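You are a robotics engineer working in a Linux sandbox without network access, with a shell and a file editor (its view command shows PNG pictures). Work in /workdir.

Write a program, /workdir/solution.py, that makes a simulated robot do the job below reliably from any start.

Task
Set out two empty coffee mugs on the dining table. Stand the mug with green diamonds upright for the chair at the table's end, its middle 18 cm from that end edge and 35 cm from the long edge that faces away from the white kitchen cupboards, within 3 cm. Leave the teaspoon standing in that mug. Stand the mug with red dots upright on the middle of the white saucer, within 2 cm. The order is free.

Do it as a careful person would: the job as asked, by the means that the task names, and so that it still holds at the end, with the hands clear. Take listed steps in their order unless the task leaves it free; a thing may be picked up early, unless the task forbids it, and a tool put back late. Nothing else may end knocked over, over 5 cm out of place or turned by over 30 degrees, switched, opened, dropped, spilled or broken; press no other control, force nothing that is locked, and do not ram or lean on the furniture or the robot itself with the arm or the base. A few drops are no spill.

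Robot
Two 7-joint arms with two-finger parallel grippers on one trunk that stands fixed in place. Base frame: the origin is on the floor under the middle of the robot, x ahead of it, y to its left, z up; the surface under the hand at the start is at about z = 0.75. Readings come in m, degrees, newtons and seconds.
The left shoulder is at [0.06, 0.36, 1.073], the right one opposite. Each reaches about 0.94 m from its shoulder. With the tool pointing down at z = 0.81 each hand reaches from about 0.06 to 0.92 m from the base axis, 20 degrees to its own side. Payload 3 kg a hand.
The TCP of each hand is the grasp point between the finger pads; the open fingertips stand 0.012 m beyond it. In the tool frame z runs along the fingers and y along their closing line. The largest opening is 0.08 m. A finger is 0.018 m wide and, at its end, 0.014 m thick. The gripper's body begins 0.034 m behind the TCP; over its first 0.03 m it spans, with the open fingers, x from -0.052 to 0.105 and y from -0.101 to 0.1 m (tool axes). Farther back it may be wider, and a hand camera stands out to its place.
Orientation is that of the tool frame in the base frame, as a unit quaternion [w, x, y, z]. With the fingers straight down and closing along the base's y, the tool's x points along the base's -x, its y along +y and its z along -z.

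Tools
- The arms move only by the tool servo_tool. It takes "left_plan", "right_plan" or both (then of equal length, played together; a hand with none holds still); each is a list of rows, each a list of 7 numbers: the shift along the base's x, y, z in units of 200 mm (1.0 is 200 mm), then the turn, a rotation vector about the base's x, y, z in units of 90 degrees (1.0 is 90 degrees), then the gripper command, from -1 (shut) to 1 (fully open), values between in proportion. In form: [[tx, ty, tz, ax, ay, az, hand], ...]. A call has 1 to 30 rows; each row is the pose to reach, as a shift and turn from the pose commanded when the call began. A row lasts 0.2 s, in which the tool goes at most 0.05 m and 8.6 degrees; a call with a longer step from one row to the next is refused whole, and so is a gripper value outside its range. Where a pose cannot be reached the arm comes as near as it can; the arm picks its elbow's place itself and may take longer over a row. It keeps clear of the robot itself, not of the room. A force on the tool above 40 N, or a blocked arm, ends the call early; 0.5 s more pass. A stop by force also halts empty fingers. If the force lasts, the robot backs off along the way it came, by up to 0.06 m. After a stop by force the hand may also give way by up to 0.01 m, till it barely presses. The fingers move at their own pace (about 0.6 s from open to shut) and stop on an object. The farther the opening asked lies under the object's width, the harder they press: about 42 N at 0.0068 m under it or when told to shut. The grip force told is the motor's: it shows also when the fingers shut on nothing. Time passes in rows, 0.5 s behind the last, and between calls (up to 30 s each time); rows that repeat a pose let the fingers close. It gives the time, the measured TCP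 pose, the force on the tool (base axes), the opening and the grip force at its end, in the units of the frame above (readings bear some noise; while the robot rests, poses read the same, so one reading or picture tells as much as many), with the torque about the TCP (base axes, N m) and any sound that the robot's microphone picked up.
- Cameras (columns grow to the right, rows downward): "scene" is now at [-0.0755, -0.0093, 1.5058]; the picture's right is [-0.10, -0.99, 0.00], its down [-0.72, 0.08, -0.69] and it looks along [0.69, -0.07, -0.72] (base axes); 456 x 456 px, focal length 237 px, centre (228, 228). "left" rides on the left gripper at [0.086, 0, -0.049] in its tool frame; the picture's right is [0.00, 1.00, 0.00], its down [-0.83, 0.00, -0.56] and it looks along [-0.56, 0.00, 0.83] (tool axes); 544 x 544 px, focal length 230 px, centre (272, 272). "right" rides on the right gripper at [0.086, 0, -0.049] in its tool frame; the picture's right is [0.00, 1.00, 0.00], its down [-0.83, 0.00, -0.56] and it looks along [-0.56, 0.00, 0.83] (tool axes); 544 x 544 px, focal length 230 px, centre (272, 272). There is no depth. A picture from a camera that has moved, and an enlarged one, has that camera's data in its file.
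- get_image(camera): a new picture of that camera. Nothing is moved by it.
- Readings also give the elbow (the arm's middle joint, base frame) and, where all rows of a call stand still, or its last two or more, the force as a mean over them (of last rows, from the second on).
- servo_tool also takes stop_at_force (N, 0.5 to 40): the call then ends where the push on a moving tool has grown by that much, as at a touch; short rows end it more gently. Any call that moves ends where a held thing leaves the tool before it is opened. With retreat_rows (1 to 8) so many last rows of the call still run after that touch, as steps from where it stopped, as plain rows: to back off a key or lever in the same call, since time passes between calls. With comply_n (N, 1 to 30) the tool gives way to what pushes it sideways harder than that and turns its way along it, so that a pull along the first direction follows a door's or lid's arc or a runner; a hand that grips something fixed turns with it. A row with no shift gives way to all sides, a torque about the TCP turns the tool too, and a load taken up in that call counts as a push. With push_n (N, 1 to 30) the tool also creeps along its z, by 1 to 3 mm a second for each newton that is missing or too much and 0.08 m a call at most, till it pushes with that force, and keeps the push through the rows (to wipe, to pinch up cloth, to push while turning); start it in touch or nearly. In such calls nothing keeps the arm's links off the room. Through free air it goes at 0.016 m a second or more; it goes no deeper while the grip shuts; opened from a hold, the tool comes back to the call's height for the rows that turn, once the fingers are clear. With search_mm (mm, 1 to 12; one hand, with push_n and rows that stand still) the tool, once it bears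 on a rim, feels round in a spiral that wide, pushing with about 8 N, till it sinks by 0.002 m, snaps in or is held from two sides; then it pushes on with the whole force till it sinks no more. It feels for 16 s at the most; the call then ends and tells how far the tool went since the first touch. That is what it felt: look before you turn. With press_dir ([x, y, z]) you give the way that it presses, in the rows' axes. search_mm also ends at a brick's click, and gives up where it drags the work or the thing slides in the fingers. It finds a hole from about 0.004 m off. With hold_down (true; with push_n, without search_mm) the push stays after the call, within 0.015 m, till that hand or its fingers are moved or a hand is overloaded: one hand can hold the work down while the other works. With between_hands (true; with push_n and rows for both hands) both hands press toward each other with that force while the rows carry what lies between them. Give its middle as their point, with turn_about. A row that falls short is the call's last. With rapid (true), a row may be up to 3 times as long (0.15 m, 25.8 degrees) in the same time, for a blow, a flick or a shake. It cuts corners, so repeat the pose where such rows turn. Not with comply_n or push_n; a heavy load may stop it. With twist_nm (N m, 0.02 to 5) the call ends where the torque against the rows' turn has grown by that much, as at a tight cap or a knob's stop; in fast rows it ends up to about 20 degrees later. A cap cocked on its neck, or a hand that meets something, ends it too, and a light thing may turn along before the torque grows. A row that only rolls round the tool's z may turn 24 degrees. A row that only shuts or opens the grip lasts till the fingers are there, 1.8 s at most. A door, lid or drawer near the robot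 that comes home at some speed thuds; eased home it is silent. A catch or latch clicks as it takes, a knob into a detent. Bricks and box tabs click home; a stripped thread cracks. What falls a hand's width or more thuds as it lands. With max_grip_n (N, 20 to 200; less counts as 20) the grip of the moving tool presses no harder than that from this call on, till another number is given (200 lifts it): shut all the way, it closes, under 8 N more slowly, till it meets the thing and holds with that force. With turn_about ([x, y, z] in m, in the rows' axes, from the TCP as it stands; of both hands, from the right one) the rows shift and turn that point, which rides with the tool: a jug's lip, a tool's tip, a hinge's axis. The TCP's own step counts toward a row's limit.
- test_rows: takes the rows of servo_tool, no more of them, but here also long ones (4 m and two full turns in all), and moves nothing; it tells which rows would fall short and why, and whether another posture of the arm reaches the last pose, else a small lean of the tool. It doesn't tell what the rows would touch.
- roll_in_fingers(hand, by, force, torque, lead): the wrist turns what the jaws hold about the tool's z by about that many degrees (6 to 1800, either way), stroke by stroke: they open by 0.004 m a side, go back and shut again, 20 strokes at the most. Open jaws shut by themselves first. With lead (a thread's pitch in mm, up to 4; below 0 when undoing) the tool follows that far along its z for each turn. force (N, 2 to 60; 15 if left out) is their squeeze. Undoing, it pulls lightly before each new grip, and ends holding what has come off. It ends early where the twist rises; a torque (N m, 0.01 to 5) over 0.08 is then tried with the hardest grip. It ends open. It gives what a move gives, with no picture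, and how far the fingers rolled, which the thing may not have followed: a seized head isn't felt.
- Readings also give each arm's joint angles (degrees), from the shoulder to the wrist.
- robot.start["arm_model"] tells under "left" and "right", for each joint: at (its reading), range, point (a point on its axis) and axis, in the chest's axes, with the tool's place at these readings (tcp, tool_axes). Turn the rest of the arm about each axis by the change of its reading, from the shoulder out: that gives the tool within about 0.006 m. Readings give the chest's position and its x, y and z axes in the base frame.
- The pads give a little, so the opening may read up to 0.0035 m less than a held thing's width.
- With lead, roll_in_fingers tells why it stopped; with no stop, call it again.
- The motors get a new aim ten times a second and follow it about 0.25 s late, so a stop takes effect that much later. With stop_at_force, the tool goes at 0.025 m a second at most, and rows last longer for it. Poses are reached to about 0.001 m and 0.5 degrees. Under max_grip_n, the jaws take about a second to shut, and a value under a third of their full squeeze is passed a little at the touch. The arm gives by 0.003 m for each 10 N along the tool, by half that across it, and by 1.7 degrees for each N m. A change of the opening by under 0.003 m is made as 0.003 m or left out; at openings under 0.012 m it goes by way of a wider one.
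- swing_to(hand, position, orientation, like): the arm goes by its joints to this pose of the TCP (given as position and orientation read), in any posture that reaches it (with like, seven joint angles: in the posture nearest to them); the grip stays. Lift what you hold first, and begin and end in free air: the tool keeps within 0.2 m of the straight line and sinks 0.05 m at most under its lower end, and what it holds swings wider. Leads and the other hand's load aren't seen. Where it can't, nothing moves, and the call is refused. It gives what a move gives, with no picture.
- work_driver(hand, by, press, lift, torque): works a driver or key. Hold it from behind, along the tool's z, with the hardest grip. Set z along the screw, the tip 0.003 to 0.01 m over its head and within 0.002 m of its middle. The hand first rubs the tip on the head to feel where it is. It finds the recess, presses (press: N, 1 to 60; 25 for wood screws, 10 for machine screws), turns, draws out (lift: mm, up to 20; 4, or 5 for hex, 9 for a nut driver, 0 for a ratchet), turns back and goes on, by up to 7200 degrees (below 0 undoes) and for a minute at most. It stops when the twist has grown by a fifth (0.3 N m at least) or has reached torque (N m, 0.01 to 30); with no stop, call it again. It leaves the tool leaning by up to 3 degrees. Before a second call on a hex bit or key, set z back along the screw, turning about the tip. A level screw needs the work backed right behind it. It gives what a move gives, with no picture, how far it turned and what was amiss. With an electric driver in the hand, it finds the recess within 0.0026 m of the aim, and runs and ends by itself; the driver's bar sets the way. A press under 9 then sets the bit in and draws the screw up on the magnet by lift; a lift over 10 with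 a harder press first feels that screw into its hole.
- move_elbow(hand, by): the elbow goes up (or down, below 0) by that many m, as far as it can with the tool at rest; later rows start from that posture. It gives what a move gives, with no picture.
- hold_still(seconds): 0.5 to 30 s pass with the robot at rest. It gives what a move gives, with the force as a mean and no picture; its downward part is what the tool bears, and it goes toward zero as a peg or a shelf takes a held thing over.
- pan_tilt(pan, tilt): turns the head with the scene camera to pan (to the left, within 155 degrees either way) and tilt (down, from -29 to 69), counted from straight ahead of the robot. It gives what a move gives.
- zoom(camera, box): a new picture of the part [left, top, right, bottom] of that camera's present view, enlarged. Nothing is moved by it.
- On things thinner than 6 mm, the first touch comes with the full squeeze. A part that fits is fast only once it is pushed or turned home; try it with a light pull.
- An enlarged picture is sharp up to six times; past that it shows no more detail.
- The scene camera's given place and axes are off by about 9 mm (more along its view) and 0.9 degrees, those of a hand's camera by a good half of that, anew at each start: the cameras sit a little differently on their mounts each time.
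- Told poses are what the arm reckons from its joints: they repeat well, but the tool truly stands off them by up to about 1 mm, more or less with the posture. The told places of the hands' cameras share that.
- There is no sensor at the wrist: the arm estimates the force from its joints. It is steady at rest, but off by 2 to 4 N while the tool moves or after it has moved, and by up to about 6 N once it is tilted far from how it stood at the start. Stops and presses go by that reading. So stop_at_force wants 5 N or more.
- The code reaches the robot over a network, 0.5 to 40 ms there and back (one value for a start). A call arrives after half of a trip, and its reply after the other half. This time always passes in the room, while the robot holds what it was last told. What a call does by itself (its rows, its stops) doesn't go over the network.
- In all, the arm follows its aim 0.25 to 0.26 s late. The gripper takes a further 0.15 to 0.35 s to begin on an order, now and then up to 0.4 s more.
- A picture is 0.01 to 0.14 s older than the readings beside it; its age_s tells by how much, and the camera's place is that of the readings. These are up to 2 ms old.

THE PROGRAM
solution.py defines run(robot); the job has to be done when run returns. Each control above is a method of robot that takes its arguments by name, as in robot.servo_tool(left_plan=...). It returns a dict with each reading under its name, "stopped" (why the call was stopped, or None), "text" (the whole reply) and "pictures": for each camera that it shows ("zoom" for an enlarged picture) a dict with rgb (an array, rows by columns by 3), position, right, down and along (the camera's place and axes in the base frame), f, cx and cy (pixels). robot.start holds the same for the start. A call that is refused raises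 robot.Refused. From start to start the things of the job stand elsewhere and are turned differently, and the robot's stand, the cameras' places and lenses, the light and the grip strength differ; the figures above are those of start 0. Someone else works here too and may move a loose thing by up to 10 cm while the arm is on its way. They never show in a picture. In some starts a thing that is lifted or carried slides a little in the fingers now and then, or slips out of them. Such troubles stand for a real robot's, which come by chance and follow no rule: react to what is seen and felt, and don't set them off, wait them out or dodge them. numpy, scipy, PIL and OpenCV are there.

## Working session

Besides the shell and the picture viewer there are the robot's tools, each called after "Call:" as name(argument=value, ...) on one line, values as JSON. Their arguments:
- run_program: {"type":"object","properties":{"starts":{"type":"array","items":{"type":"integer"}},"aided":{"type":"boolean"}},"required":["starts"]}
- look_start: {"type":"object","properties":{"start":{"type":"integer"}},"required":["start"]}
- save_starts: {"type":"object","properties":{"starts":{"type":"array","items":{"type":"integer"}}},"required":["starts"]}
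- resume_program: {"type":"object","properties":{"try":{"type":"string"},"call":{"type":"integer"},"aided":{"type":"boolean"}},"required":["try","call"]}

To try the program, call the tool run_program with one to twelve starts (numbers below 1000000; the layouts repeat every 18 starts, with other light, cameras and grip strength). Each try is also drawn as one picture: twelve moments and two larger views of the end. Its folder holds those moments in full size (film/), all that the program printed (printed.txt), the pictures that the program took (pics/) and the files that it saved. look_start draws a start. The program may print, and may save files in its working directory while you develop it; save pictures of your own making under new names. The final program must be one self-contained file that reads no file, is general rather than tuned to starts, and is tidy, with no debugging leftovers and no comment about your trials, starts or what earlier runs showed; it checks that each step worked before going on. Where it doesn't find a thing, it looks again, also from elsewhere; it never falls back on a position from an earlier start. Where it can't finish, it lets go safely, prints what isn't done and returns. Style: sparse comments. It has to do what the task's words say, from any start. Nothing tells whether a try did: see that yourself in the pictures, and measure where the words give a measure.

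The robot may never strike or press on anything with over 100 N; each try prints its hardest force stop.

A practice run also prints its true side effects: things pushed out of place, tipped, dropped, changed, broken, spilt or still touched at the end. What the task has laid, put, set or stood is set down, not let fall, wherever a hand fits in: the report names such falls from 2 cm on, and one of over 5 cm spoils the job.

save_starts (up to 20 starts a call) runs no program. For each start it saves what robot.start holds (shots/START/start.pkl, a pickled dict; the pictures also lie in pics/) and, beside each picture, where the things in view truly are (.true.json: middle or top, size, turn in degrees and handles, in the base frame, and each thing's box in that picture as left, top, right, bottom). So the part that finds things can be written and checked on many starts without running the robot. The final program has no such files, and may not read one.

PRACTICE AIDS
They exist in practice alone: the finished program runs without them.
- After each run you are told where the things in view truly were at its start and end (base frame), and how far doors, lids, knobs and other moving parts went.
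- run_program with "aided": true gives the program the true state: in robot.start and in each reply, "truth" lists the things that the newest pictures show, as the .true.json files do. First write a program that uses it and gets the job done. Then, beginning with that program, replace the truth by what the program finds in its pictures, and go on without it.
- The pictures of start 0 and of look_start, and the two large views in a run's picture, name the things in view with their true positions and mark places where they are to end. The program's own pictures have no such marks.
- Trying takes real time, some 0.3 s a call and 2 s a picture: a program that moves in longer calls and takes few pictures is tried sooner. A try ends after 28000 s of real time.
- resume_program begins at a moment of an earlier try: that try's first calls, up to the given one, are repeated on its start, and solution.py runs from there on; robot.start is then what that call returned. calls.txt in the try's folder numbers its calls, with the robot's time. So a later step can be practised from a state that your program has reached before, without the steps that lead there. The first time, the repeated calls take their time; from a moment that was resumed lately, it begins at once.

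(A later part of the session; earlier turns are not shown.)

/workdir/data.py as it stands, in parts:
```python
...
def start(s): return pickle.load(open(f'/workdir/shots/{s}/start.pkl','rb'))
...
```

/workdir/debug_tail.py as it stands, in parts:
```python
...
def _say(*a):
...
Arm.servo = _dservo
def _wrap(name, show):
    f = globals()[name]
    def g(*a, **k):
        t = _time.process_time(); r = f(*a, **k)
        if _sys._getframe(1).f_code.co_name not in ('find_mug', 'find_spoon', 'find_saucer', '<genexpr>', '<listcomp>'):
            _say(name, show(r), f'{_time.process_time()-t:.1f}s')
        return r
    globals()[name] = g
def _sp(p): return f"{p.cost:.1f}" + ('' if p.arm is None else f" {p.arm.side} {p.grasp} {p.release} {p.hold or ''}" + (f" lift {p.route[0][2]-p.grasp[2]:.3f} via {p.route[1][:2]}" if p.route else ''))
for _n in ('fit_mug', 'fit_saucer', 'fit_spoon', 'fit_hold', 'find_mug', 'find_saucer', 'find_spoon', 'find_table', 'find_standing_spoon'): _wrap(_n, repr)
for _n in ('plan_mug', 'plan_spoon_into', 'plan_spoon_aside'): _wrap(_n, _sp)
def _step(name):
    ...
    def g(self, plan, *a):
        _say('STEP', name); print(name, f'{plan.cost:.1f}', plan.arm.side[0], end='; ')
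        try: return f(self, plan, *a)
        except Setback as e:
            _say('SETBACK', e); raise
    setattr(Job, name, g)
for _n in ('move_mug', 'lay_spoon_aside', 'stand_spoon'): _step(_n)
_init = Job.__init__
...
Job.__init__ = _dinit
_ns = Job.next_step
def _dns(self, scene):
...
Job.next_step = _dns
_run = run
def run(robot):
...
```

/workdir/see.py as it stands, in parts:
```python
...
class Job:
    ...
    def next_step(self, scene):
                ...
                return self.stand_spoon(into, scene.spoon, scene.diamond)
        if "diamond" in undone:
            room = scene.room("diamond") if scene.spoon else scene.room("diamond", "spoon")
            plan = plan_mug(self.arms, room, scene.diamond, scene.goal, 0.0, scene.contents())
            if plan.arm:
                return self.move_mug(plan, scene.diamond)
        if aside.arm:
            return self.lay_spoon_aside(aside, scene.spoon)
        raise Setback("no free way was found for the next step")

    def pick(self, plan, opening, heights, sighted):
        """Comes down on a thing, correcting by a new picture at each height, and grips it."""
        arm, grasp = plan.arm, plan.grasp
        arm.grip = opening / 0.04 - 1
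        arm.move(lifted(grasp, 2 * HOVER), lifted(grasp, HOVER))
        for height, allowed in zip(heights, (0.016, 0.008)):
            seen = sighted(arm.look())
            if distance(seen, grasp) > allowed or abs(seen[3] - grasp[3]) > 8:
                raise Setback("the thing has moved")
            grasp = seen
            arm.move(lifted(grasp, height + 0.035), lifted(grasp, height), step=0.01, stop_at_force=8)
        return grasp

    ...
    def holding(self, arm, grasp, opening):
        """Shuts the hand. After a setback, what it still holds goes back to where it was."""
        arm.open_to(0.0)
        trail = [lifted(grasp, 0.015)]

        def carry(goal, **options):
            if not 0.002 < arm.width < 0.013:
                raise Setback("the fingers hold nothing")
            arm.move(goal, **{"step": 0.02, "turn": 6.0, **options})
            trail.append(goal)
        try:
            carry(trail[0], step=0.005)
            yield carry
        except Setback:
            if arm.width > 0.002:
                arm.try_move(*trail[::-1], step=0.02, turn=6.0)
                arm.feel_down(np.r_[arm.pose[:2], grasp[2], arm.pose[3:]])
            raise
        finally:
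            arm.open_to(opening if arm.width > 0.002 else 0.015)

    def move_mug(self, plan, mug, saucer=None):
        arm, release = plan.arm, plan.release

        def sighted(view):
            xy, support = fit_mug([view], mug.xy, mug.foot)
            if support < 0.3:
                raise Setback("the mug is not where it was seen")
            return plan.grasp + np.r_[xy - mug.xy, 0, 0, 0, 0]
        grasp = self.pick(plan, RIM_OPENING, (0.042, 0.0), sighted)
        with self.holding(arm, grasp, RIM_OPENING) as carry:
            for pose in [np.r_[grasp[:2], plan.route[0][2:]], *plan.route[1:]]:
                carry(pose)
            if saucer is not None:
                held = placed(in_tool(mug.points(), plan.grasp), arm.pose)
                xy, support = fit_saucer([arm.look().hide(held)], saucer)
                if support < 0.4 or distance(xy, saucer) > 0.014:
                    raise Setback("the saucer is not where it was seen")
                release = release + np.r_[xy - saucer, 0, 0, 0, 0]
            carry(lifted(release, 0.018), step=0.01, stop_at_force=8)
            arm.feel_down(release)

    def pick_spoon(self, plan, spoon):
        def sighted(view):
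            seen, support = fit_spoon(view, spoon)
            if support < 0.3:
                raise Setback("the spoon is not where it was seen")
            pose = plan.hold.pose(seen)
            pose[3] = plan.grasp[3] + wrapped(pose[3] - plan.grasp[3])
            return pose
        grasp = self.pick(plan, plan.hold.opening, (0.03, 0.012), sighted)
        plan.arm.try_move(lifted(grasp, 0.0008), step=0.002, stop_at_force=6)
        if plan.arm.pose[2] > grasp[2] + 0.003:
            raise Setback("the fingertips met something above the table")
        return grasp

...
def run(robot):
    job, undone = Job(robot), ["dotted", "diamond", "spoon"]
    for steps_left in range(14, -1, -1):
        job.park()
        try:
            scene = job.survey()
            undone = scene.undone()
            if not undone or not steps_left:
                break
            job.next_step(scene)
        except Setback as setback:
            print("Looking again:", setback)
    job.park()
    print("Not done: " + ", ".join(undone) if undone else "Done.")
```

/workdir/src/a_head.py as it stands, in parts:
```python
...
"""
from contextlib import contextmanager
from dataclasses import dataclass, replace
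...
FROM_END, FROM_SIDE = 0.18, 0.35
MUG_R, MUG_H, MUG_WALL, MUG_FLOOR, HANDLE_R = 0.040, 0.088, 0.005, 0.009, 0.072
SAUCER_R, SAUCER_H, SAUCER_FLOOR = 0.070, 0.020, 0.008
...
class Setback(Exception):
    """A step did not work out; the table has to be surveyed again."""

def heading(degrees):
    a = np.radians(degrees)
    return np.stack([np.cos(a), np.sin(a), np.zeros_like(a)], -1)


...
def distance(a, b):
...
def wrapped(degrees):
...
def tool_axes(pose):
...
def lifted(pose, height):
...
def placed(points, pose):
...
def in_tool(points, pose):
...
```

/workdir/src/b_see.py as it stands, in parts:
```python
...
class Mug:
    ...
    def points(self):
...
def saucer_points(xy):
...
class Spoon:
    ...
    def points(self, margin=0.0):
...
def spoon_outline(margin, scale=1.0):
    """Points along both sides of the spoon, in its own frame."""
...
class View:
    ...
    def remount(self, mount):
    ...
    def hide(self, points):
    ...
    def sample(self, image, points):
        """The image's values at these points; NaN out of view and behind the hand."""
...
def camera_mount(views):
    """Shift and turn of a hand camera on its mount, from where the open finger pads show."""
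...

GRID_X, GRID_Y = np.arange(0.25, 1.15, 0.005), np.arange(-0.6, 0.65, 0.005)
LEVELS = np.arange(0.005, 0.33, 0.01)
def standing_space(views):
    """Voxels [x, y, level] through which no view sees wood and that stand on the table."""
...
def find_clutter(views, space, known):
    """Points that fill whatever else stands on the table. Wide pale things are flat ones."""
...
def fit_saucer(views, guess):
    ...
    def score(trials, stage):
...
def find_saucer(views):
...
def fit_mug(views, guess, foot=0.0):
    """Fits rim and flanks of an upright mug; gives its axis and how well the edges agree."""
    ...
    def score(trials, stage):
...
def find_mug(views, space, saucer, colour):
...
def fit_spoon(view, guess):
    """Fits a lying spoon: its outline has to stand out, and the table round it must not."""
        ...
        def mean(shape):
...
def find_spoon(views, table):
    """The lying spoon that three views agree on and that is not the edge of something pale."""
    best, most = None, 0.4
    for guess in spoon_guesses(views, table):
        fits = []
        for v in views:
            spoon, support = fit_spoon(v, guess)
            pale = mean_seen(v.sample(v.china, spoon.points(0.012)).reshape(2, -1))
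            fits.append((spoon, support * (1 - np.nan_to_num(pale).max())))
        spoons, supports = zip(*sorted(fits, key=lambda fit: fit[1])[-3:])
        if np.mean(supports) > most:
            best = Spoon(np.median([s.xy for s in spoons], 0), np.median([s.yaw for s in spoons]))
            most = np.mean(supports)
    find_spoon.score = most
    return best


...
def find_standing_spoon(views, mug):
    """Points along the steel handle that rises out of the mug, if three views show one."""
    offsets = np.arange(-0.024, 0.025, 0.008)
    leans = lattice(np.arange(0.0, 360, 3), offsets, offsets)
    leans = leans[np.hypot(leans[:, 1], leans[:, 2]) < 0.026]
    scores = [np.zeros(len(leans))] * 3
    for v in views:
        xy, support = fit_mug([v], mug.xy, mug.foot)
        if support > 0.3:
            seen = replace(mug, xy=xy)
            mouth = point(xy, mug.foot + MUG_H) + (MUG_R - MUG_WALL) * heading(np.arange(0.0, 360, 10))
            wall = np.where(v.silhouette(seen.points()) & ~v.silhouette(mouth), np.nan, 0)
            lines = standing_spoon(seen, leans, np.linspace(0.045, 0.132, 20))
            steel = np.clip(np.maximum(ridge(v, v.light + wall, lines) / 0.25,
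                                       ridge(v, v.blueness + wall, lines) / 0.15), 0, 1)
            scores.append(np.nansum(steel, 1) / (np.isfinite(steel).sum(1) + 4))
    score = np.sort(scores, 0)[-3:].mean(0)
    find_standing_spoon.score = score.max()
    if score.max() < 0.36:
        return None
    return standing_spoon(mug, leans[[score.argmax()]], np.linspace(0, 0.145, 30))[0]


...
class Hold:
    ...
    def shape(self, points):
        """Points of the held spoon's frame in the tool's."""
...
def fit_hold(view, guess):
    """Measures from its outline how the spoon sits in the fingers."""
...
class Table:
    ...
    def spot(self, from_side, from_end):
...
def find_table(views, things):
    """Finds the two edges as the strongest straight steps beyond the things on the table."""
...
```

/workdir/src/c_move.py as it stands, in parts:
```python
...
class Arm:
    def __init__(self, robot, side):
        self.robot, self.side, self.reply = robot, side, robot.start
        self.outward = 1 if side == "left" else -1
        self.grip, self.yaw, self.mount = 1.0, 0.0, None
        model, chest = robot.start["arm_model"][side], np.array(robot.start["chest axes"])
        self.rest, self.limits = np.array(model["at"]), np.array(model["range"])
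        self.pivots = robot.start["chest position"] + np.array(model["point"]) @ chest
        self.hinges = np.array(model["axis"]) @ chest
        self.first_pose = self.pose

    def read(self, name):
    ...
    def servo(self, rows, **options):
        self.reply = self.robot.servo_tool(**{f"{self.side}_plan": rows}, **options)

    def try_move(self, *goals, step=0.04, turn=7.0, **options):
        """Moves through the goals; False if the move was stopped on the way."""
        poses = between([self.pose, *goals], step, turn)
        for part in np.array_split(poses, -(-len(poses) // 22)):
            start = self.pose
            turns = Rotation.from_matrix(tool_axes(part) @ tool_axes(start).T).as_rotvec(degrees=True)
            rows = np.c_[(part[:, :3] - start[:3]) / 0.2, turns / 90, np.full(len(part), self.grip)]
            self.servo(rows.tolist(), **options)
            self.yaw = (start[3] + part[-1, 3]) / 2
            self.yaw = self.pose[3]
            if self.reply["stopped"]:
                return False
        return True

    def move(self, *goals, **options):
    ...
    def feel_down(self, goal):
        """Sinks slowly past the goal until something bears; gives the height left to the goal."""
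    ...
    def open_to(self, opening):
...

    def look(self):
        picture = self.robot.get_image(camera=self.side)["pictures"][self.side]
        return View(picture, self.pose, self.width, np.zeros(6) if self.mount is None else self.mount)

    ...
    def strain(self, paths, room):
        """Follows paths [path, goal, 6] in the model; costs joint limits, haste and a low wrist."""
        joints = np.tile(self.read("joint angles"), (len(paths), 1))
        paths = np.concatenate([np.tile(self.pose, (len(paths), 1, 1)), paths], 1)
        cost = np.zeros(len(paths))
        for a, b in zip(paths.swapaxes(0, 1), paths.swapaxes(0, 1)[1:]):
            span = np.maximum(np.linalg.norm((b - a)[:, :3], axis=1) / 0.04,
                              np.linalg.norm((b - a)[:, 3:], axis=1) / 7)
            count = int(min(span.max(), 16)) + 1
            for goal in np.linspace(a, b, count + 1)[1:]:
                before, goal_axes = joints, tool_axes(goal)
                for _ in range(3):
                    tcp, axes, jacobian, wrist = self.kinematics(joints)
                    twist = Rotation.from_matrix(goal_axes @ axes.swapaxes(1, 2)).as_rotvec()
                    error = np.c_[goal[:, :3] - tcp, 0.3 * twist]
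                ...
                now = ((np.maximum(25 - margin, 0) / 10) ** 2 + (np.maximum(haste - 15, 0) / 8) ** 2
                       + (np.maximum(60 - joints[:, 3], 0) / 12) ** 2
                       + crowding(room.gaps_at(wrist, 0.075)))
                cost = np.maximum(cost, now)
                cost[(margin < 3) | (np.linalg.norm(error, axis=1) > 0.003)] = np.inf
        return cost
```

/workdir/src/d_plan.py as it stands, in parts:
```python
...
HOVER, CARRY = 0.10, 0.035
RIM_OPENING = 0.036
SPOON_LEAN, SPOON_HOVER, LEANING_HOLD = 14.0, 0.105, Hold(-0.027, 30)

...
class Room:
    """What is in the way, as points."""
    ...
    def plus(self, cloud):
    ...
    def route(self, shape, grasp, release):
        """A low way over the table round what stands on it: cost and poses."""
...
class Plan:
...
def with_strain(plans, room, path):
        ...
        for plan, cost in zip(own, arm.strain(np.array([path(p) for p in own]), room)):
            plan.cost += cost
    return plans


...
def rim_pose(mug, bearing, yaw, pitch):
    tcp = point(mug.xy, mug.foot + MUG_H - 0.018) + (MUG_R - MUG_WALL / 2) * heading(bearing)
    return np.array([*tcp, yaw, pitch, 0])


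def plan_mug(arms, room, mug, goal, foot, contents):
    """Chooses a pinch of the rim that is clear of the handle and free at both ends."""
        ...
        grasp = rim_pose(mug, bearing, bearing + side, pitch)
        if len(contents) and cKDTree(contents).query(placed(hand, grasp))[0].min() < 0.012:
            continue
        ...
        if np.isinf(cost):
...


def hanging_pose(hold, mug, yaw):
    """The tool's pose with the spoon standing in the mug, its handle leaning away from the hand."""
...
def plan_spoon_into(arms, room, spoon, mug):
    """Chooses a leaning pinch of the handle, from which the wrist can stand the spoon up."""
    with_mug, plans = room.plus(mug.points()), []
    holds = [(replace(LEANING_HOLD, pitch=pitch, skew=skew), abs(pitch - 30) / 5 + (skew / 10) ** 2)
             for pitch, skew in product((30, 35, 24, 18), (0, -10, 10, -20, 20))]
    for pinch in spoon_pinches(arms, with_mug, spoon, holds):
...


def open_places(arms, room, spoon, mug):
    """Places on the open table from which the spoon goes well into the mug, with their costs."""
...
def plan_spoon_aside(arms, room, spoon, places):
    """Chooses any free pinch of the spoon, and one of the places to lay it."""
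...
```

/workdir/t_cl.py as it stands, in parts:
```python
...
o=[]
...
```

View /tmp/m.png

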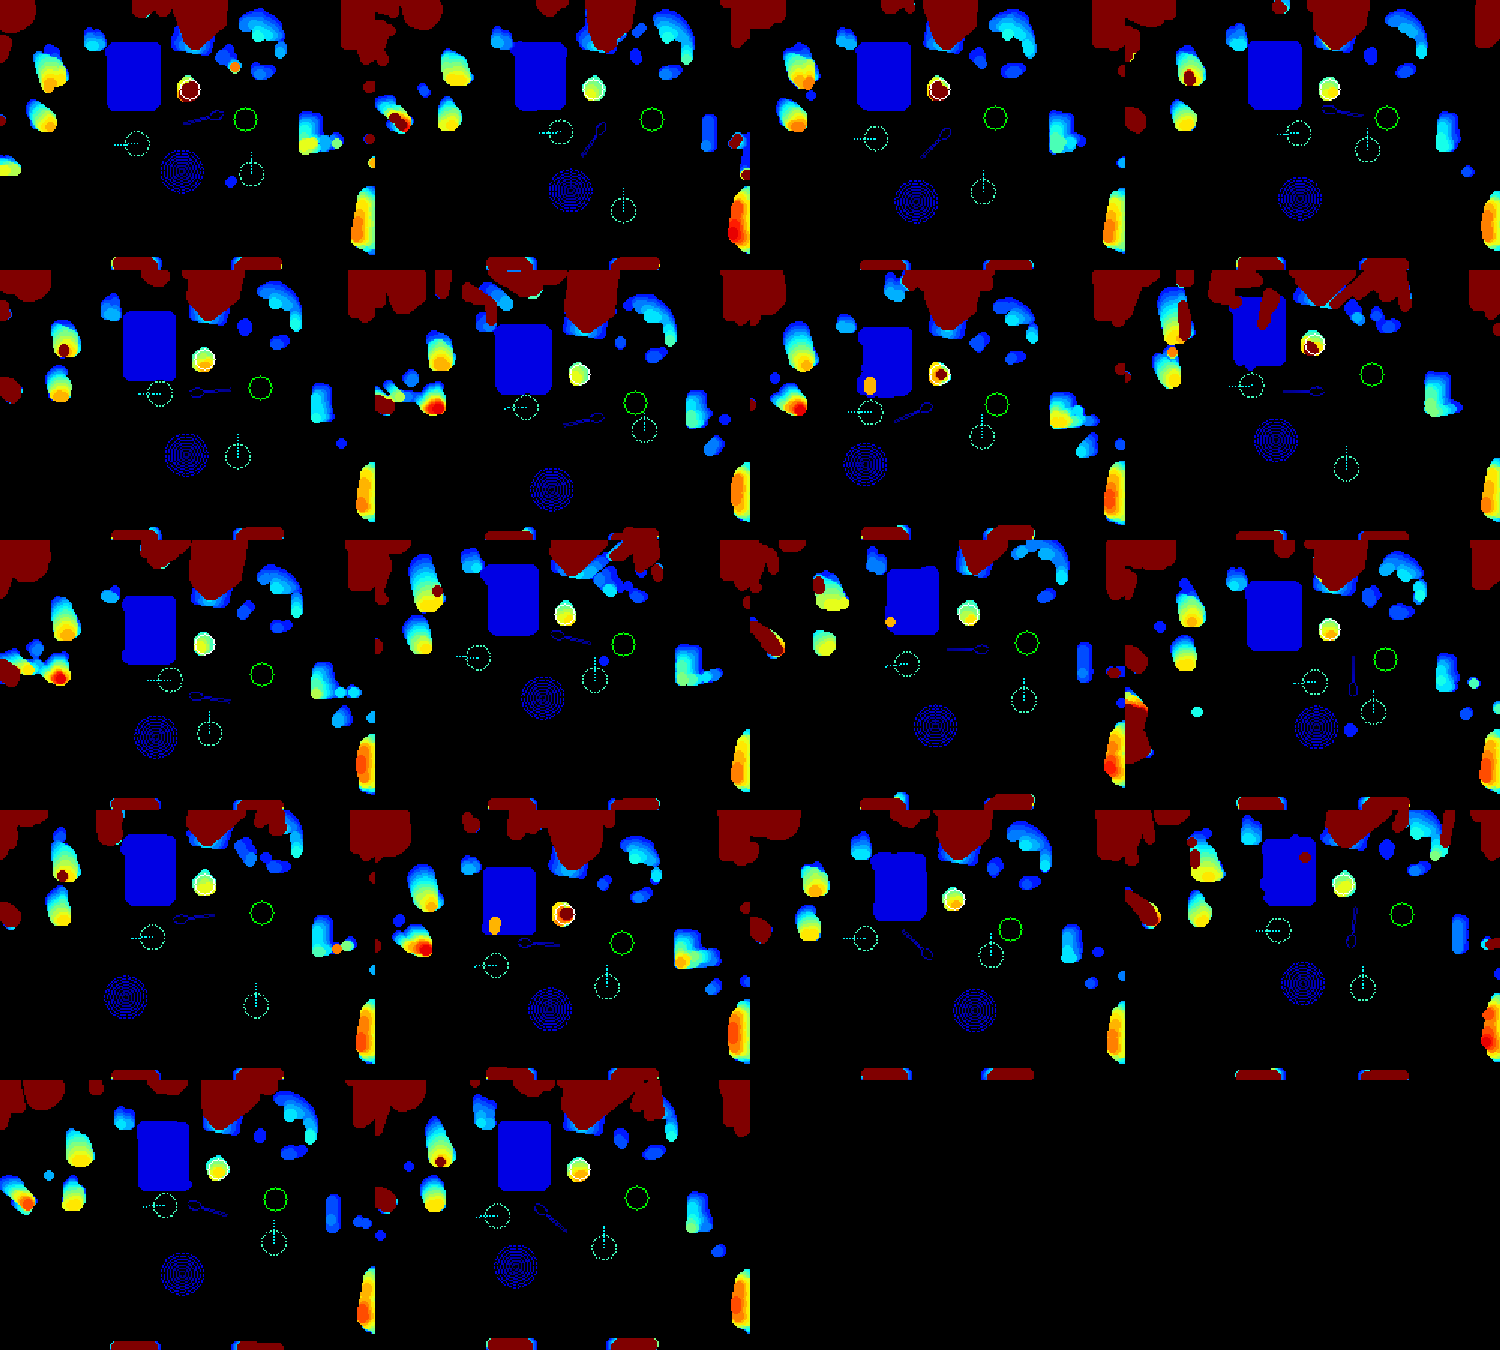

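```bash
cd /workdir && python3 - <<'E'
s=open('src/c_move.py').read()
s=s.replace('''        self.grip, self.yaw, self.mount = 1.0, 0.0, None
''','''        self.grip, self.yaw, self.mount, self.failed_grasps = 1.0, 0.0, None, []
''')
s=s.replace('''            self.yaw = (start[3] + part[-1, 3]) / 2
            self.yaw = self.pose[3]
''','''            self.yaw = self.pose[3]
''')
s=s.replace('''    def look(self):''','''    def tidy_elbow(self):
        """Brings a stray elbow back up, with the tool where it is."""
        if abs(self.read("joint angles")[2] - self.rest[2]) > 15:
            with suppress(self.robot.Refused):
                self.reply = self.robot.swing_to(
                    hand=self.side, position=self.read("position"),
                    orientation=self.read("orientation"), like=self.rest.tolist())

    def look(self):''')
s=s.replace('''                       + (np.maximum(60 - joints[:, 3], 0) / 12) ** 2
''','''                       + (np.maximum(60 - joints[:, 3], 0) / 12) ** 2
                       + (np.maximum(25 - np.abs(joints[:, 5]), 0) / 6) ** 2
''').replace("costs joint limits, haste and a low wrist.","costs limits, haste and straight joints.")
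open('src/c_move.py','w').write(s)

s=open('src/a_head.py').read()
s=s.replace("from contextlib import contextmanager","from contextlib import contextmanager, suppress")
s=s.replace('''def heading(degrees)''','''class Impasse(Setback):
    """Nothing can be done with what the survey shows."""


def heading(degrees)''')
open('src/a_head.py','w').write(s)

s=open('src/d_plan.py').read()
s=s.replace('''            plan.cost += cost
    return plans''','''            plan.cost += cost + 3 * sum(
                distance(plan.grasp, failed) < 0.015 and abs(plan.grasp[3] - failed[3]) < 12
                for failed in arm.failed_grasps)
    return plans''')
s=s.replace("(MUG_R - MUG_WALL / 2) * heading(bearing)","(MUG_R - 0.0035) * heading(bearing)")
s=s.replace('''def plan_mug(arms, room, mug, goal, foot, contents):''','''def plan_mug(arms, room, mug, goal, foot=0.0, contents=None):''')
s=s.replace('''        if len(contents) and cKDTree''','''        if contents is not None and cKDTree''')
s=s.replace("for pitch, skew in product((30, 35, 24, 18), (0, -10, 10, -20, 20))]","for pitch in (30, 35, 24, 18)]").replace("(replace(LEANING_HOLD, pitch=pitch, skew=skew), abs(pitch - 30) / 5 + (skew / 10) ** 2)\n             for","(replace(LEANING_HOLD, pitch=pitch), abs(pitch - 30) / 5) for")
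open('src/d_plan.py','w').write(s)
E
cat > src/e_job.py <<'E'


# ---------------------------------------------------------------- the job

VIEWPOINTS = {"left": np.array([[0.66, 0.38, 1.05, -50, 5, 0], [0.68, 0.22, 1.08, 0, 25, 0],
                                [0.50, 0.33, 1.12, 0, 15, 0]]),
              "right": np.array([[0.68, -0.30, 1.05, 50, 5, 0], [0.68, -0.12, 1.08, 0, 25, 0],
                                 [0.50, -0.35, 1.12, 0, 15, 0]])}
VIEW_SHIFTS = np.array([[0, 0, 0, 0, 0, 0], [-0.08, -0.04, -0.03, -25, -12, 0],
                        [0.04, -0.08, 0.0, 20, 8, 0]])
CLEAR_Z = 1.0
AIMS = {"dotted": "the dotted mug on the saucer", "diamond": "the diamond mug at its place",
        "spoon": "the teaspoon in the diamond mug"}


@dataclass
class Scene:
    table: Table
    saucer: np.ndarray
    dotted: Mug
    diamond: Mug
    spoon: Spoon = None
    contents: np.ndarray = None
    clutter: np.ndarray = None

    @property
    def goal(self):
        return self.table.spot(FROM_SIDE, FROM_END)

    def room(self, *without):
        clouds = {"clutter": self.clutter, "saucer": saucer_points(self.saucer),
                  "dotted": self.dotted.points(), "diamond": self.diamond.points(),
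                  "spoon": self.spoon and self.spoon.points(), "contents": self.contents}
        return Room(self.table, [cloud for name, cloud in clouds.items()
                                 if name not in without and cloud is not None])

    def undone(self):
        checks = {"dotted": distance(self.dotted.middle, self.saucer) < 0.010,
                  "diamond": distance(self.diamond.middle, self.goal) < 0.012,
                  "spoon": self.contents is not None}
        return [name for name, done in checks.items() if not done]


class Job:
    def __init__(self, robot):
        self.arms = [Arm(robot, "left"), Arm(robot, "right")]
        self.table, self.undone = None, list(AIMS)

    def park(self):
        for arm in self.arms:
            home, pose = VIEWPOINTS[arm.side][-1], arm.pose
            if pose[2] < CLEAR_Z:
                arm.try_move(lifted(pose, CLEAR_Z - pose[2]), step=0.025)
            if arm.pose[2] > CLEAR_Z - 0.05 and distance(pose, home) > 0.01:
                arm.grip = 1.0
                arm.try_move(home)
            if distance(arm.pose, home) < 0.01:
                arm.tidy_elbow()

    def gather_views(self, shift):
        views = []
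        for arm in self.arms:
            own, arm.grip = [], 1.0
            for pose in VIEWPOINTS[arm.side] + shift * [1, arm.outward, 1, arm.outward, 1, 1]:
                arm.try_move(pose)
                own.append(arm.look())
            if shift.any():
                arm.try_move(VIEWPOINTS[arm.side][-1])
            if arm.mount is None:
                arm.mount = camera_mount(own)
            views += [v.remount(np.zeros(6) if arm.mount is None else arm.mount) for v in own]
        return views

    def survey(self, views):
        space, saucer = standing_space(views), find_saucer(views)
        if saucer is None:
            raise Impasse("the saucer was not found")
        dotted, diamond = (find_mug(views, space, saucer, colour) for colour in ("red", "green"))
        if not (dotted and diamond):
            raise Impasse("a mug was not found standing")
        self.table = self.table or find_table(views, [saucer, dotted.xy, diamond.xy])
        if not self.table:
            raise Impasse("the table's edges were not found")
        scene = Scene(self.table, saucer, dotted, diamond, find_spoon(views, self.table))
        if not scene.spoon:
            scene.contents = find_standing_spoon(views, diamond)
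        scene.clutter = find_clutter(views, space, scene.room().tree.data)
        return scene

    def options(self, scene):
        """Plans for the steps that are due, in the preferred order, each with its action."""
        if "dotted" in self.undone:
            room = scene.room("dotted", "saucer")
            yield plan_mug(self.arms, room, scene.dotted, scene.saucer, SAUCER_FLOOR), self.move_dotted
        if scene.spoon:
            mug = replace(scene.diamond, xy=scene.goal) if "diamond" in self.undone else scene.diamond
            room = scene.room("spoon", "diamond")
            into = plan_spoon_into(self.arms, room, scene.spoon, mug)
            if into.cost > 3:
                places = open_places(self.arms, room, scene.spoon, mug)
                aside = plan_spoon_aside(self.arms, scene.room("spoon"), scene.spoon, places)
                otherwise = into.cost
                if "diamond" in self.undone:
                    later = plan_spoon_aside(self.arms, room.plus(mug.points()), scene.spoon, places)
                    otherwise = min(otherwise, later.cost)
                if aside.cost + 1 < otherwise:
                    yield aside, self.lay_spoon_aside
                    if otherwise > aside.cost + 4:
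                        return
            if "diamond" not in self.undone:
                yield into, self.stand_spoon
        if "diamond" in self.undone:
            room = scene.room("diamond", "contents")
            yield plan_mug(self.arms, room, scene.diamond, scene.goal, 0.0, scene.contents), self.move_diamond

    def choose(self, scene):
        best = Plan(np.inf), None
        for option in self.options(scene):
            best = min(best, option, key=lambda o: o[0].cost)
            if best[0].cost < 5:
                break
        if best[1] is None:
            raise Impasse("no free way was found" if scene.spoon else "the teaspoon was not found")
        return best

    def next_step(self):
        """Surveys the table, from more sides if need be, and picks a step; None when all is done."""
        views, reason = [], None
        for shift in VIEW_SHIFTS:
            views += self.gather_views(shift)
            try:
                scene = self.survey(views)
                self.undone = scene.undone()
                return (scene, *self.choose(scene)) if self.undone else None
            except Impasse as impasse:
                reason = impasse
        raise reason

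    def pick(self, plan, opening, heights, sighted):
        """Comes down on a thing, correcting by a new picture before each stage."""
        arm, grasp = plan.arm, plan.grasp
        arm.grip = opening / 0.04 - 1
        arm.move(lifted(grasp, 2 * HOVER), lifted(grasp, HOVER))
        for height, allowed in zip(heights, (0.016, 0.009)):
            seen = sighted(arm.look(), grasp)
            if distance(seen, grasp) > allowed or abs(seen[3] - grasp[3]) > 8:
                raise Setback("the thing has moved")
            grasp = seen
            arm.move(lifted(grasp, height + 0.035), lifted(grasp, height), step=0.01, stop_at_force=8)
        return grasp

    @contextmanager
    def holding(self, arm, grasp, opening):
        """Shuts the hand. After a setback, what it still holds goes back to where it was."""
        arm.open_to(0.0)
        trail = [lifted(grasp, 0.015)]

        def carry(goal, **options):
            if not EMPTY < arm.width < 0.013:
                raise Setback("the fingers do not hold what they should")
            arm.move(goal, **{"step": 0.02, "turn": 6.0, **options})
            trail.append(goal)
        try:
            carry(trail[0], step=0.005)
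            yield carry
        except Setback:
            if arm.width > EMPTY and arm.pose[2] > grasp[2] + 0.005:
                arm.try_move(*trail[::-1], step=0.02, turn=6.0)
                arm.feel_down(np.r_[arm.pose[:2], grasp[2], arm.pose[3:]])
            raise
        finally:
            arm.open_to(opening)

    def move_mug(self, plan, mug, saucer=None):
        arm, release = plan.arm, plan.release

        def sighted(view, _):
            xy, support = fit_mug([view], mug.xy, mug.foot)
            if support < 0.3:
                raise Setback("the mug is not where it was seen")
            return plan.grasp + np.r_[xy - mug.xy, 0, 0, 0, 0]
        grasp = self.pick(plan, RIM_OPENING, (0.042, 0.0), sighted)
        with self.holding(arm, grasp, RIM_OPENING) as carry:
            for pose in [np.r_[grasp[:2], plan.route[0][2:]], *plan.route[1:]]:
                carry(pose)
            if saucer is not None:
                held = placed(in_tool(mug.points(), plan.grasp), arm.pose)
                xy, support = fit_saucer([arm.look().hide(held)], saucer)
                if support < 0.4 or distance(xy, saucer) > 0.014:
                    raise Setback("the saucer is not where it was seen")
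                release = release + np.r_[xy - saucer, 0, 0, 0, 0]
            carry(lifted(release, 0.022), step=0.01, stop_at_force=8)
            arm.feel_down(release)

    def move_dotted(self, plan, scene):
        self.move_mug(plan, scene.dotted, scene.saucer)

    def move_diamond(self, plan, scene):
        self.move_mug(plan, scene.diamond)

    def pick_spoon(self, plan, spoon):
        def sighted(view, grasp):
            if np.isnan(view.sample(view.light, spoon.points()[spoon_outline(0)[:, 0] > 0.025])).mean() > 0.25:
                return grasp
            seen, support = fit_spoon(view, spoon)
            if support < 0.3:
                raise Setback("the spoon is not where it was seen")
            pose = plan.hold.pose(seen)
            pose[3] = grasp[3] + wrapped(pose[3] - grasp[3])
            return pose
        grasp = self.pick(plan, plan.hold.opening, (0.03, 0.012), sighted)
        plan.arm.try_move(lifted(grasp, 0.0008), step=0.002, stop_at_force=6)
        if plan.arm.pose[2] > grasp[2] + 0.003:
            raise Setback("the fingertips met something above the table")
        return grasp

    def lay_spoon_aside(self, plan, scene):
        grasp = self.pick_spoon(plan, scene.spoon)
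        with self.holding(plan.arm, grasp, 0.028) as carry:
            for pose in [np.r_[grasp[:2], plan.route[0][2], grasp[3:]], *plan.route[1:]]:
                carry(pose)
            carry(lifted(plan.release, 0.012), step=0.01)
            plan.arm.try_move(lifted(plan.release, 0.001), step=0.002, stop_at_force=6)

    def stand_spoon(self, plan, scene):
        arm, mug, grasp = plan.arm, scene.diamond, self.pick_spoon(plan, scene.spoon)
        with self.holding(arm, grasp, 0.024) as carry:
            carry(lifted(grasp, 0.17))
            carry(lifted(plan.release, SPOON_HOVER))
            view = arm.look()
            hold, support = fit_hold(view, plan.hold)
            if support < 0.6 or arm.width < 0.0028:
                raise Setback("the spoon has turned in the fingers")
            view.hide(placed(hold.shape(spoon_outline(0.002)), arm.pose))
            xy, support = fit_mug([view], mug.xy)
            if support < 0.3 or distance(xy, mug.xy) > 0.014:
                raise Setback("the mug is not where it was seen")
            release = hanging_pose(hold, replace(mug, xy=xy), plan.release[3])
            carry(lifted(release, SPOON_HOVER))
            carry(lifted(release, 0.015), step=0.01, stop_at_force=8)
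            arm.try_move(release, step=0.002, stop_at_force=6)
        back = arm.pose - np.r_[0.06 * tool_axes(arm.pose)[:, 2], 0, 0, 0]
        arm.move(back, step=0.008)

    def work(self, steps=20):
        for steps_left in range(steps, -1, -1):
            self.park()
            step = self.next_step()
            if step is None or not steps_left:
                return
            scene, plan, action = step
            try:
                action(plan, scene)
            except Setback as setback:
                plan.arm.failed_grasps.append(plan.grasp)
                print("Looking again:", setback)


def run(robot):
    job = Job(robot)
    try:
        job.work()
    except Impasse as impasse:
        print("Giving up:", impasse)
    job.park()
    print("Not done: " + "; ".join(AIMS[name] for name in job.undone) if job.undone else "Done.")
E
python3 - <<'E'
s=open('/workdir/src/d_plan.py').read()
s=s.replace("RIM_OPENING = 0.036\n","RIM_OPENING, EMPTY = 0.036, 0.0005\n")
open('/workdir/src/d_plan.py','w').write(s)
s=open('/workdir/src/c_move.py').read()
s=s.replace('''        self.reply = self.robot.servo_tool(**{f"{self.side}_plan": rows}, **options)
''','''        try:
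            self.reply = self.robot.servo_tool(**{f"{self.side}_plan": rows}, **options)
        except self.robot.Refused as refusal:
            self.reply = {**self.reply, "stopped": str(refusal)}
''')
open('/workdir/src/c_move.py','w').write(s)
s=open('/workdir/debug_tail.py').read()
a=s.index("_ns = Job.next_step"); b=s.index("_run = run")
s=s[:a]+'''_te = Arm.tidy_elbow
def _dte(self):
    j = np.round(self.read('joint angles')); _te(self)
    if np.abs(j - self.read('joint angles')).max() > 1 or abs(j[2]-self.rest[2]) > 15: _say('  elbow', self.side[0], j, np.round(self.read('joint angles')), self.pose)
Arm.tidy_elbow = _dte
_sv = Job.survey
def _dsv(self, views):
    try: sc = _sv(self, views)
    except Impasse as e:
        _say('IMPASSE', e); print('IMP', e, end='; '); raise
    _say('SURVEY', len(views), sc.undone(), 'lying', round(find_spoon.score, 2), 'standing', None if sc.spoon else round(find_standing_spoon.score, 2),
         'err', np.round(1e3*(sc.dotted.middle - sc.saucer)), np.round(1e3*(sc.diamond.middle - sc.goal)))
    return sc
Job.survey = _dsv
'''+s[b:]
s=s.replace("'find_table', 'find_standing_spoon')","'find_table')").replace("find_spoon.score","_fs.score").replace("def _wrap(name","_fs = find_spoon\ndef _wrap(name")
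s=s.replace("print(name, f'{plan.cost:.1f}', plan.arm.side[0], end='; ')","print(name.split('_')[1][:4], f'{plan.cost:.0f}{plan.arm.side[0]}', end='; ')").replace("('move_mug', 'lay_spoon_aside', 'stand_spoon')","('move_dotted', 'move_diamond', 'lay_spoon_aside', 'stand_spoon')").replace("name.split('_')[1][:4]","name.replace('move_','')[:5]")
open('/workdir/debug_tail.py','w').write(s)
s=open('/workdir/src/b_see.py').read()
s=s.replace("    find_spoon.score = most\n","    SCORES['lying'] = most\n").replace("find_standing_spoon.score = score.max()","SCORES['standing'] = score.max()").replace("GRID_X, GRID_Y = ","SCORES = {}\nGRID_X, GRID_Y = ")
open('/workdir/src/b_see.py','w').write(s)
s=open('/workdir/debug_tail.py').read()
s=s.replace("_fs.score","SCORES['lying']").replace("find_standing_spoon.score","SCORES['standing']").replace("_fs = find_spoon\n","")
open('/workdir/debug_tail.py','w').write(s)
E
sed -i "s/find_spoon.score/SCORES['lying']/" t_cl.py; ./build.sh; cat t_plan.py | head -40
```

```text
import sys,time,pickle; from data import *; from see import *
np.set_printoptions(precision=2,suppress=True,linewidth=200)
class R: pass
def setup(s):
    r=R(); r.start=start(s); arms=[Arm(r,'left'),Arm(r,'right')]
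    d=pickle.load(open(f'/tmp/scene{s}.pkl','rb')); T=Table(*d['T'])
    return arms,T,d['C'],d['sa'],Mug(*d['M'][0]),Mug(*d['M'][1]),Spoon(*d['q'])
def sh(p): return f"{p.cost:.1f} "+('' if p.arm is None else f"{p.arm.side[0]} y{p.grasp[3]:.0f}>{p.release[3]:.0f} p{p.grasp[4]:.0f}"+(f" l{p.route[0][2]-p.grasp[2]:.3f}" if p.route else '')+(f" s{p.hold.along*1e3:.0f} k{p.hold.skew}{'F'*p.hold.flip}" if p.hold else ''))
if __name__=='__main__':
  for s in map(int,sys.argv[1:]):
    arms,T,C,sa,dia,dot,sp=setup(s); goal=T.spot(.35,.18); t=time.time(); none=np.zeros((0,3))
    a=plan_mug(arms,Room(T,[C,dia.points(),sp.points()]),dot,sa,SAUCER_FLOOR,none); t1=time.time()-t
    dot2=Mug(sa,dot.handle+a.release[3]-a.grasp[3],SAUCER_FLOOR); fixed=[C,dot2.points(),saucer_points(sa)]
    b=plan_mug(arms,Room(T,fixed+[sp.points()]),dia,goal,0,none)
    dia2=Mug(goal,dia.handle+(b.release[3]-b.grasp[3] if b.arm else 0)); t=time.time()
    c=plan_spoon_into(arms,Room(T,fixed),sp,dia2); t2=time.time()-t
    pl=open_places(arms,Room(T,fixed),sp,dia2)
    d=plan_spoon_aside(arms,Room(T,fixed+[dia2.points()]),sp,pl); t3=time.time()-t
    e=plan_spoon_aside(arms,Room(T,fixed+[dia.points()]),sp,pl)
    print(s,'| into',sh(c),'| aside',sh(d),'| first',sh(e),'|',round(t1,1),round(t2,1),round(t3,1),flush=True)
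```

Call:
run_program(starts=[0,3,9,13,11,12], aided=true)

```text
start 0: the program ran to its end; ended at 335 s after 182 calls; force stops 0; side effects: none; picture: runs/012_start0/film.png
truly, at the start (base frame, m): diamond mug middle [0.584, -0.192, 0.794], turned 0.0 degrees; east half dining table top top [0.96, 0.35, 0.75], turned -90.0 degrees; teaspoon middle [0.753, -0.03, 0.757], turned -77.0 degrees; dotted mug middle [0.67, 0.207, 0.794], turned 90.0 degrees; saucer middle [0.579, 0.038, 0.761], turned -63.0 degrees; kitchen scale tare button middle [0.814, 0.145, 0.769], slid to -0.0 (shut 0.0, open 0.002); drinking glass middle [0.85, 0.02, 0.795], turned -90.0 degrees
truly, at the end (base frame, m): diamond mug middle [0.764, -0.17, 0.794], turned -4.0 degrees; east half dining table top top [0.96, 0.35, 0.75], turned -90.0 degrees; teaspoon middle [0.734, -0.144, 0.822], turned -71.0 degrees; dotted mug middle [0.581, 0.049, 0.802], turned 84.0 degrees; saucer middle [0.579, 0.038, 0.761], turned -63.0 degrees; drinking glass middle [0.75, 0.5, 0.795], turned -90.0 degrees
truly, parts that move: kitchen scale tare button slides from 0 (shut) to 2 (open) mm: -0 at the start, -0 to -0 on the way, -0 at the end; soda maker head slides from 0 (shut) to 52 (open) mm: 0.2 at the start, 0.2 to 0.2 on the way, 0.2 at the end; soda maker gas button slides from 0 (shut) to 8 (open) mm: -0 at the start, -0 to -0 on the way, -0 at the end; candle lighter igniter slides from 0 (shut) to 3 (open) mm: -0 at the start, -0 to -0 on the way, -0 at the end; candle lighter gas slider slides from 0 (shut) to 12 (open) mm: 0 at the start, 0 to 0 on the way, 0 at the end
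dotte 0l; Looking again: the mug is not where it was seen
dotte 0l; diamo 0r; lay_s 37l; Looking again: the left hand fell short of its goal
lay_s 35r; stand 4r; Done.

start 3: the program ran to its end; ended at 242 s after 135 calls; force stops 0; side effects: none; picture: runs/012_start3/film.png
truly, at the start (base frame, m): diamond mug middle [0.663, -0.161, 0.794], turned 0.0 degrees; east half dining table top top [0.96, 0.3, 0.75], turned -90.0 degrees; teaspoon middle [0.77, -0.077, 0.757], turned 80.0 degrees; dotted mug middle [0.703, 0.086, 0.794], turned 90.0 degrees; saucer middle [0.483, 0.064, 0.761], turned 140.0 degrees
truly, at the end (base frame, m): diamond mug middle [0.768, -0.219, 0.794], turned -2.0 degrees; east half dining table top top [0.96, 0.3, 0.75], turned -90.0 degrees; teaspoon middle [0.746, -0.19, 0.823], turned -81.0 degrees; dotted mug middle [0.489, 0.07, 0.802], turned 82.0 degrees; saucer middle [0.483, 0.064, 0.761], turned 140.0 degrees; drinking glass middle [0.75, 0.45, 0.795], turned -90.0 degrees; candle lighter igniter middle [0.749, 0.622, 0.889], slid to -0.0 (shut 0.0, open 0.003)
truly, parts that move: candle lighter igniter slides from 0 (shut) to 3 (open) mm: -0 at the start, -0 to -0 on the way, -0 at the end; candle lighter gas slider slides from 0 (shut) to 12 (open) mm: 0 at the start, 0 to 0 on the way, 0 at the end; kitchen scale tare button slides from 0 (shut) to 2 (open) mm: -0 at the start, -0 to -0 on the way, -0 at the end; soda maker head slides from 0 (shut) to 52 (open) mm: 0.2 at the start, 0.2 to 0.2 on the way, 0.2 at the end; soda maker gas button slides from 0 (shut) to 8 (open) mm: -0 at the start, -0 to -0 on the way, -0 at the end
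dotte 0l; diamo 0r; lay_s 27r; stand 2r; Done.

start 9: the program ran to its end; ended at 333 s after 189 calls; force stops 0; side effects: none; picture: runs/012_start9/film.png
truly, at the start (base frame, m): diamond mug middle [0.695, -0.079, 0.794], turned 0.0 degrees; east half dining table top top [1.01, 0.35, 0.75], turned -90.0 degrees; teaspoon middle [0.819, 0.002, 0.757], turned 77.0 degrees; dotted mug middle [0.754, 0.323, 0.794], turned 90.0 degrees; saucer middle [0.622, 0.091, 0.761], turned -28.0 degrees
truly, at the end (base frame, m): diamond mug middle [0.813, -0.174, 0.794], turned 10.0 degrees; east half dining table top top [1.01, 0.35, 0.75], turned -90.0 degrees; teaspoon middle [0.816, -0.187, 0.818], turned 136.0 degrees; dotted mug middle [0.626, 0.099, 0.802], turned 78.0 degrees; saucer middle [0.622, 0.091, 0.761], turned -28.0 degrees
truly, parts that move: candle lighter igniter slides from 0 (shut) to 3 (open) mm: -0 at the start, -0 to -0 on the way, -0 at the end; candle lighter gas slider slides from 0 (shut) to 12 (open) mm: 0 at the start, 0 to 0 on the way, 0 at the end; kitchen scale tare button slides from 0 (shut) to 2 (open) mm: -0 at the start, -0 to -0 on the way, -0 at the end; soda maker head slides from 0 (shut) to 52 (open) mm: 0.2 at the start, 0.2 to 0.2 on the way, 0.2 at the end
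dotte 0l; Looking again: the mug is not where it was seen
dotte 0l; diamo 4r; lay_s 44r; Looking again: stopped in row 4 (right hand): the held thing left the tool; the commanded pose is now the measured one
lay_s 23r; stand 0r; Done.

start 13: the program ran to its end; ended at 239 s after 130 calls; force stops 0; side effects: none; picture: runs/012_start13/film.png
truly, at the start (base frame, m): diamond mug middle [0.574, -0.126, 0.794], turned 0.0 degrees; east half dining table top top [0.91, 0.35, 0.75], turned -90.0 degrees; teaspoon middle [0.7, 0.103, 0.757], turned 87.0 degrees; dotted mug middle [0.631, 0.262, 0.794], turned 90.0 degrees; saucer middle [0.481, 0.064, 0.761], turned -170.0 degrees; kitchen scale tare button middle [0.764, 0.145, 0.769], slid to -0.0 (shut 0.0, open 0.002); kitchen scale middle [0.85, 0.2, 0.759], turned -90.0 degrees; drinking glass middle [0.7, 0.5, 0.795], turned -90.0 degrees; drinking glass middle [0.8, 0.02, 0.795], turned -90.0 degrees
truly, at the end (base frame, m): diamond mug middle [0.72, -0.171, 0.794], turned 1.0 degrees; east half dining table top top [0.91, 0.35, 0.75], turned -90.0 degrees; teaspoon middle [0.688, -0.147, 0.822], turned -69.0 degrees; dotted mug middle [0.486, 0.073, 0.802], turned 82.0 degrees; saucer middle [0.481, 0.064, 0.761], turned -170.0 degrees; drinking glass middle [0.7, 0.5, 0.795], turned -90.0 degrees
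truly, parts that move: kitchen scale tare button slides from 0 (shut) to 2 (open) mm: -0 at the start, -0 to -0 on the way, -0 at the end; soda maker head slides from 0 (shut) to 52 (open) mm: 0.2 at the start, 0.2 to 0.2 on the way, 0.2 at the end; candle lighter igniter slides from 0 (shut) to 3 (open) mm: -0 at the start, -0 to -0 on the way, -0 at the end; candle lighter gas slider slides from 0 (shut) to 12 (open) mm: 0 at the start, 0 to 0 on the way, 0 at the end
dotte 0l; diamo 0r; lay_s 26l; stand 2r; Done.

start 11: the program ran to its end; ended at 231 s after 133 calls; force stops 0; side effects: none; picture: runs/012_start11/film.png
truly, at the start (base frame, m): diamond mug middle [0.592, -0.181, 0.794], turned 0.0 degrees; east half dining table top top [0.96, 0.3, 0.75], turned -90.0 degrees; teaspoon middle [0.696, -0.113, 0.757], turned 180.0 degrees; dotted mug middle [0.675, 0.032, 0.794], turned 90.0 degrees; saucer middle [0.524, 0.012, 0.761], turned 96.0 degrees
truly, at the end (base frame, m): diamond mug middle [0.763, -0.22, 0.794], turned 5.0 degrees; east half dining table top top [0.96, 0.3, 0.75], turned -90.0 degrees; teaspoon middle [0.75, -0.193, 0.822], turned -104.0 degrees; dotted mug middle [0.528, 0.019, 0.802], turned 82.0 degrees; saucer middle [0.524, 0.012, 0.761], turned 96.0 degrees; drinking glass middle [0.75, 0.45, 0.795], turned -90.0 degrees; candle lighter igniter middle [0.749, 0.622, 0.889], slid to -0.0 (shut 0.0, open 0.003)
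truly, parts that move: candle lighter gas slider slides from 0 (shut) to 12 (open) mm: 0 at the start, 0 to 0 on the way, 0 at the end; kitchen scale tare button slides from 0 (shut) to 2 (open) mm: -0 at the start, -0 to -0 on the way, -0 at the end; candle lighter igniter slides from 0 (shut) to 3 (open) mm: -0 at the start, -0 to -0 on the way, -0 at the end; soda maker head slides from 0 (shut) to 52 (open) mm: 0.2 at the start, 0.2 to 0.2 on the way, 0.2 at the end
dotte 0l; diamo 0r; lay_s 20l; stand 3r; Done.

start 12: the program ran to its end; ended at 210 s after 119 calls; force stops 0; side effects: none; picture: runs/012_start12/film.png
truly, at the start (base frame, m): diamond mug middle [0.512, -0.206, 0.794], turned 0.0 degrees; east half dining table top top [1.01, 0.3, 0.75], turned -90.0 degrees; teaspoon middle [0.79, 0.002, 0.757], turned 99.0 degrees; dotted mug middle [0.723, 0.155, 0.794], turned 90.0 degrees; saucer middle [0.521, 0.23, 0.761], turned 119.0 degrees; drinking glass middle [0.8, 0.45, 0.795], turned -90.0 degrees
truly, at the end (base frame, m): diamond mug middle [0.817, -0.221, 0.794], turned -6.0 degrees; east half dining table top top [1.01, 0.3, 0.75], turned -90.0 degrees; teaspoon middle [0.816, -0.244, 0.824], turned 130.0 degrees; dotted mug middle [0.525, 0.237, 0.802], turned 85.0 degrees; saucer middle [0.521, 0.23, 0.761], turned 119.0 degrees
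truly, parts that move: candle lighter igniter slides from 0 (shut) to 3 (open) mm: -0 at the start, -0 to -0 on the way, -0 at the end; candle lighter gas slider slides from 0 (shut) to 12 (open) mm: 0 at the start, 0 to 0 on the way, 0 at the end; kitchen scale tare button slides from 0 (shut) to 2 (open) mm: -0 at the start, -0 to -0 on the way, -0 at the end; soda maker head slides from 0 (shut) to 52 (open) mm: 0.2 at the start, 0.2 to 0.2 on the way, 0.2 at the end; soda maker gas button slides from 0 (shut) to 8 (open) mm: -0 at the start, -0 to -0 on the way, -0 at the end
dotte 0l; diamo 0r; lay_s 21l; Looking again: the spoon is not where it was seen
stand 7r; Done.
```

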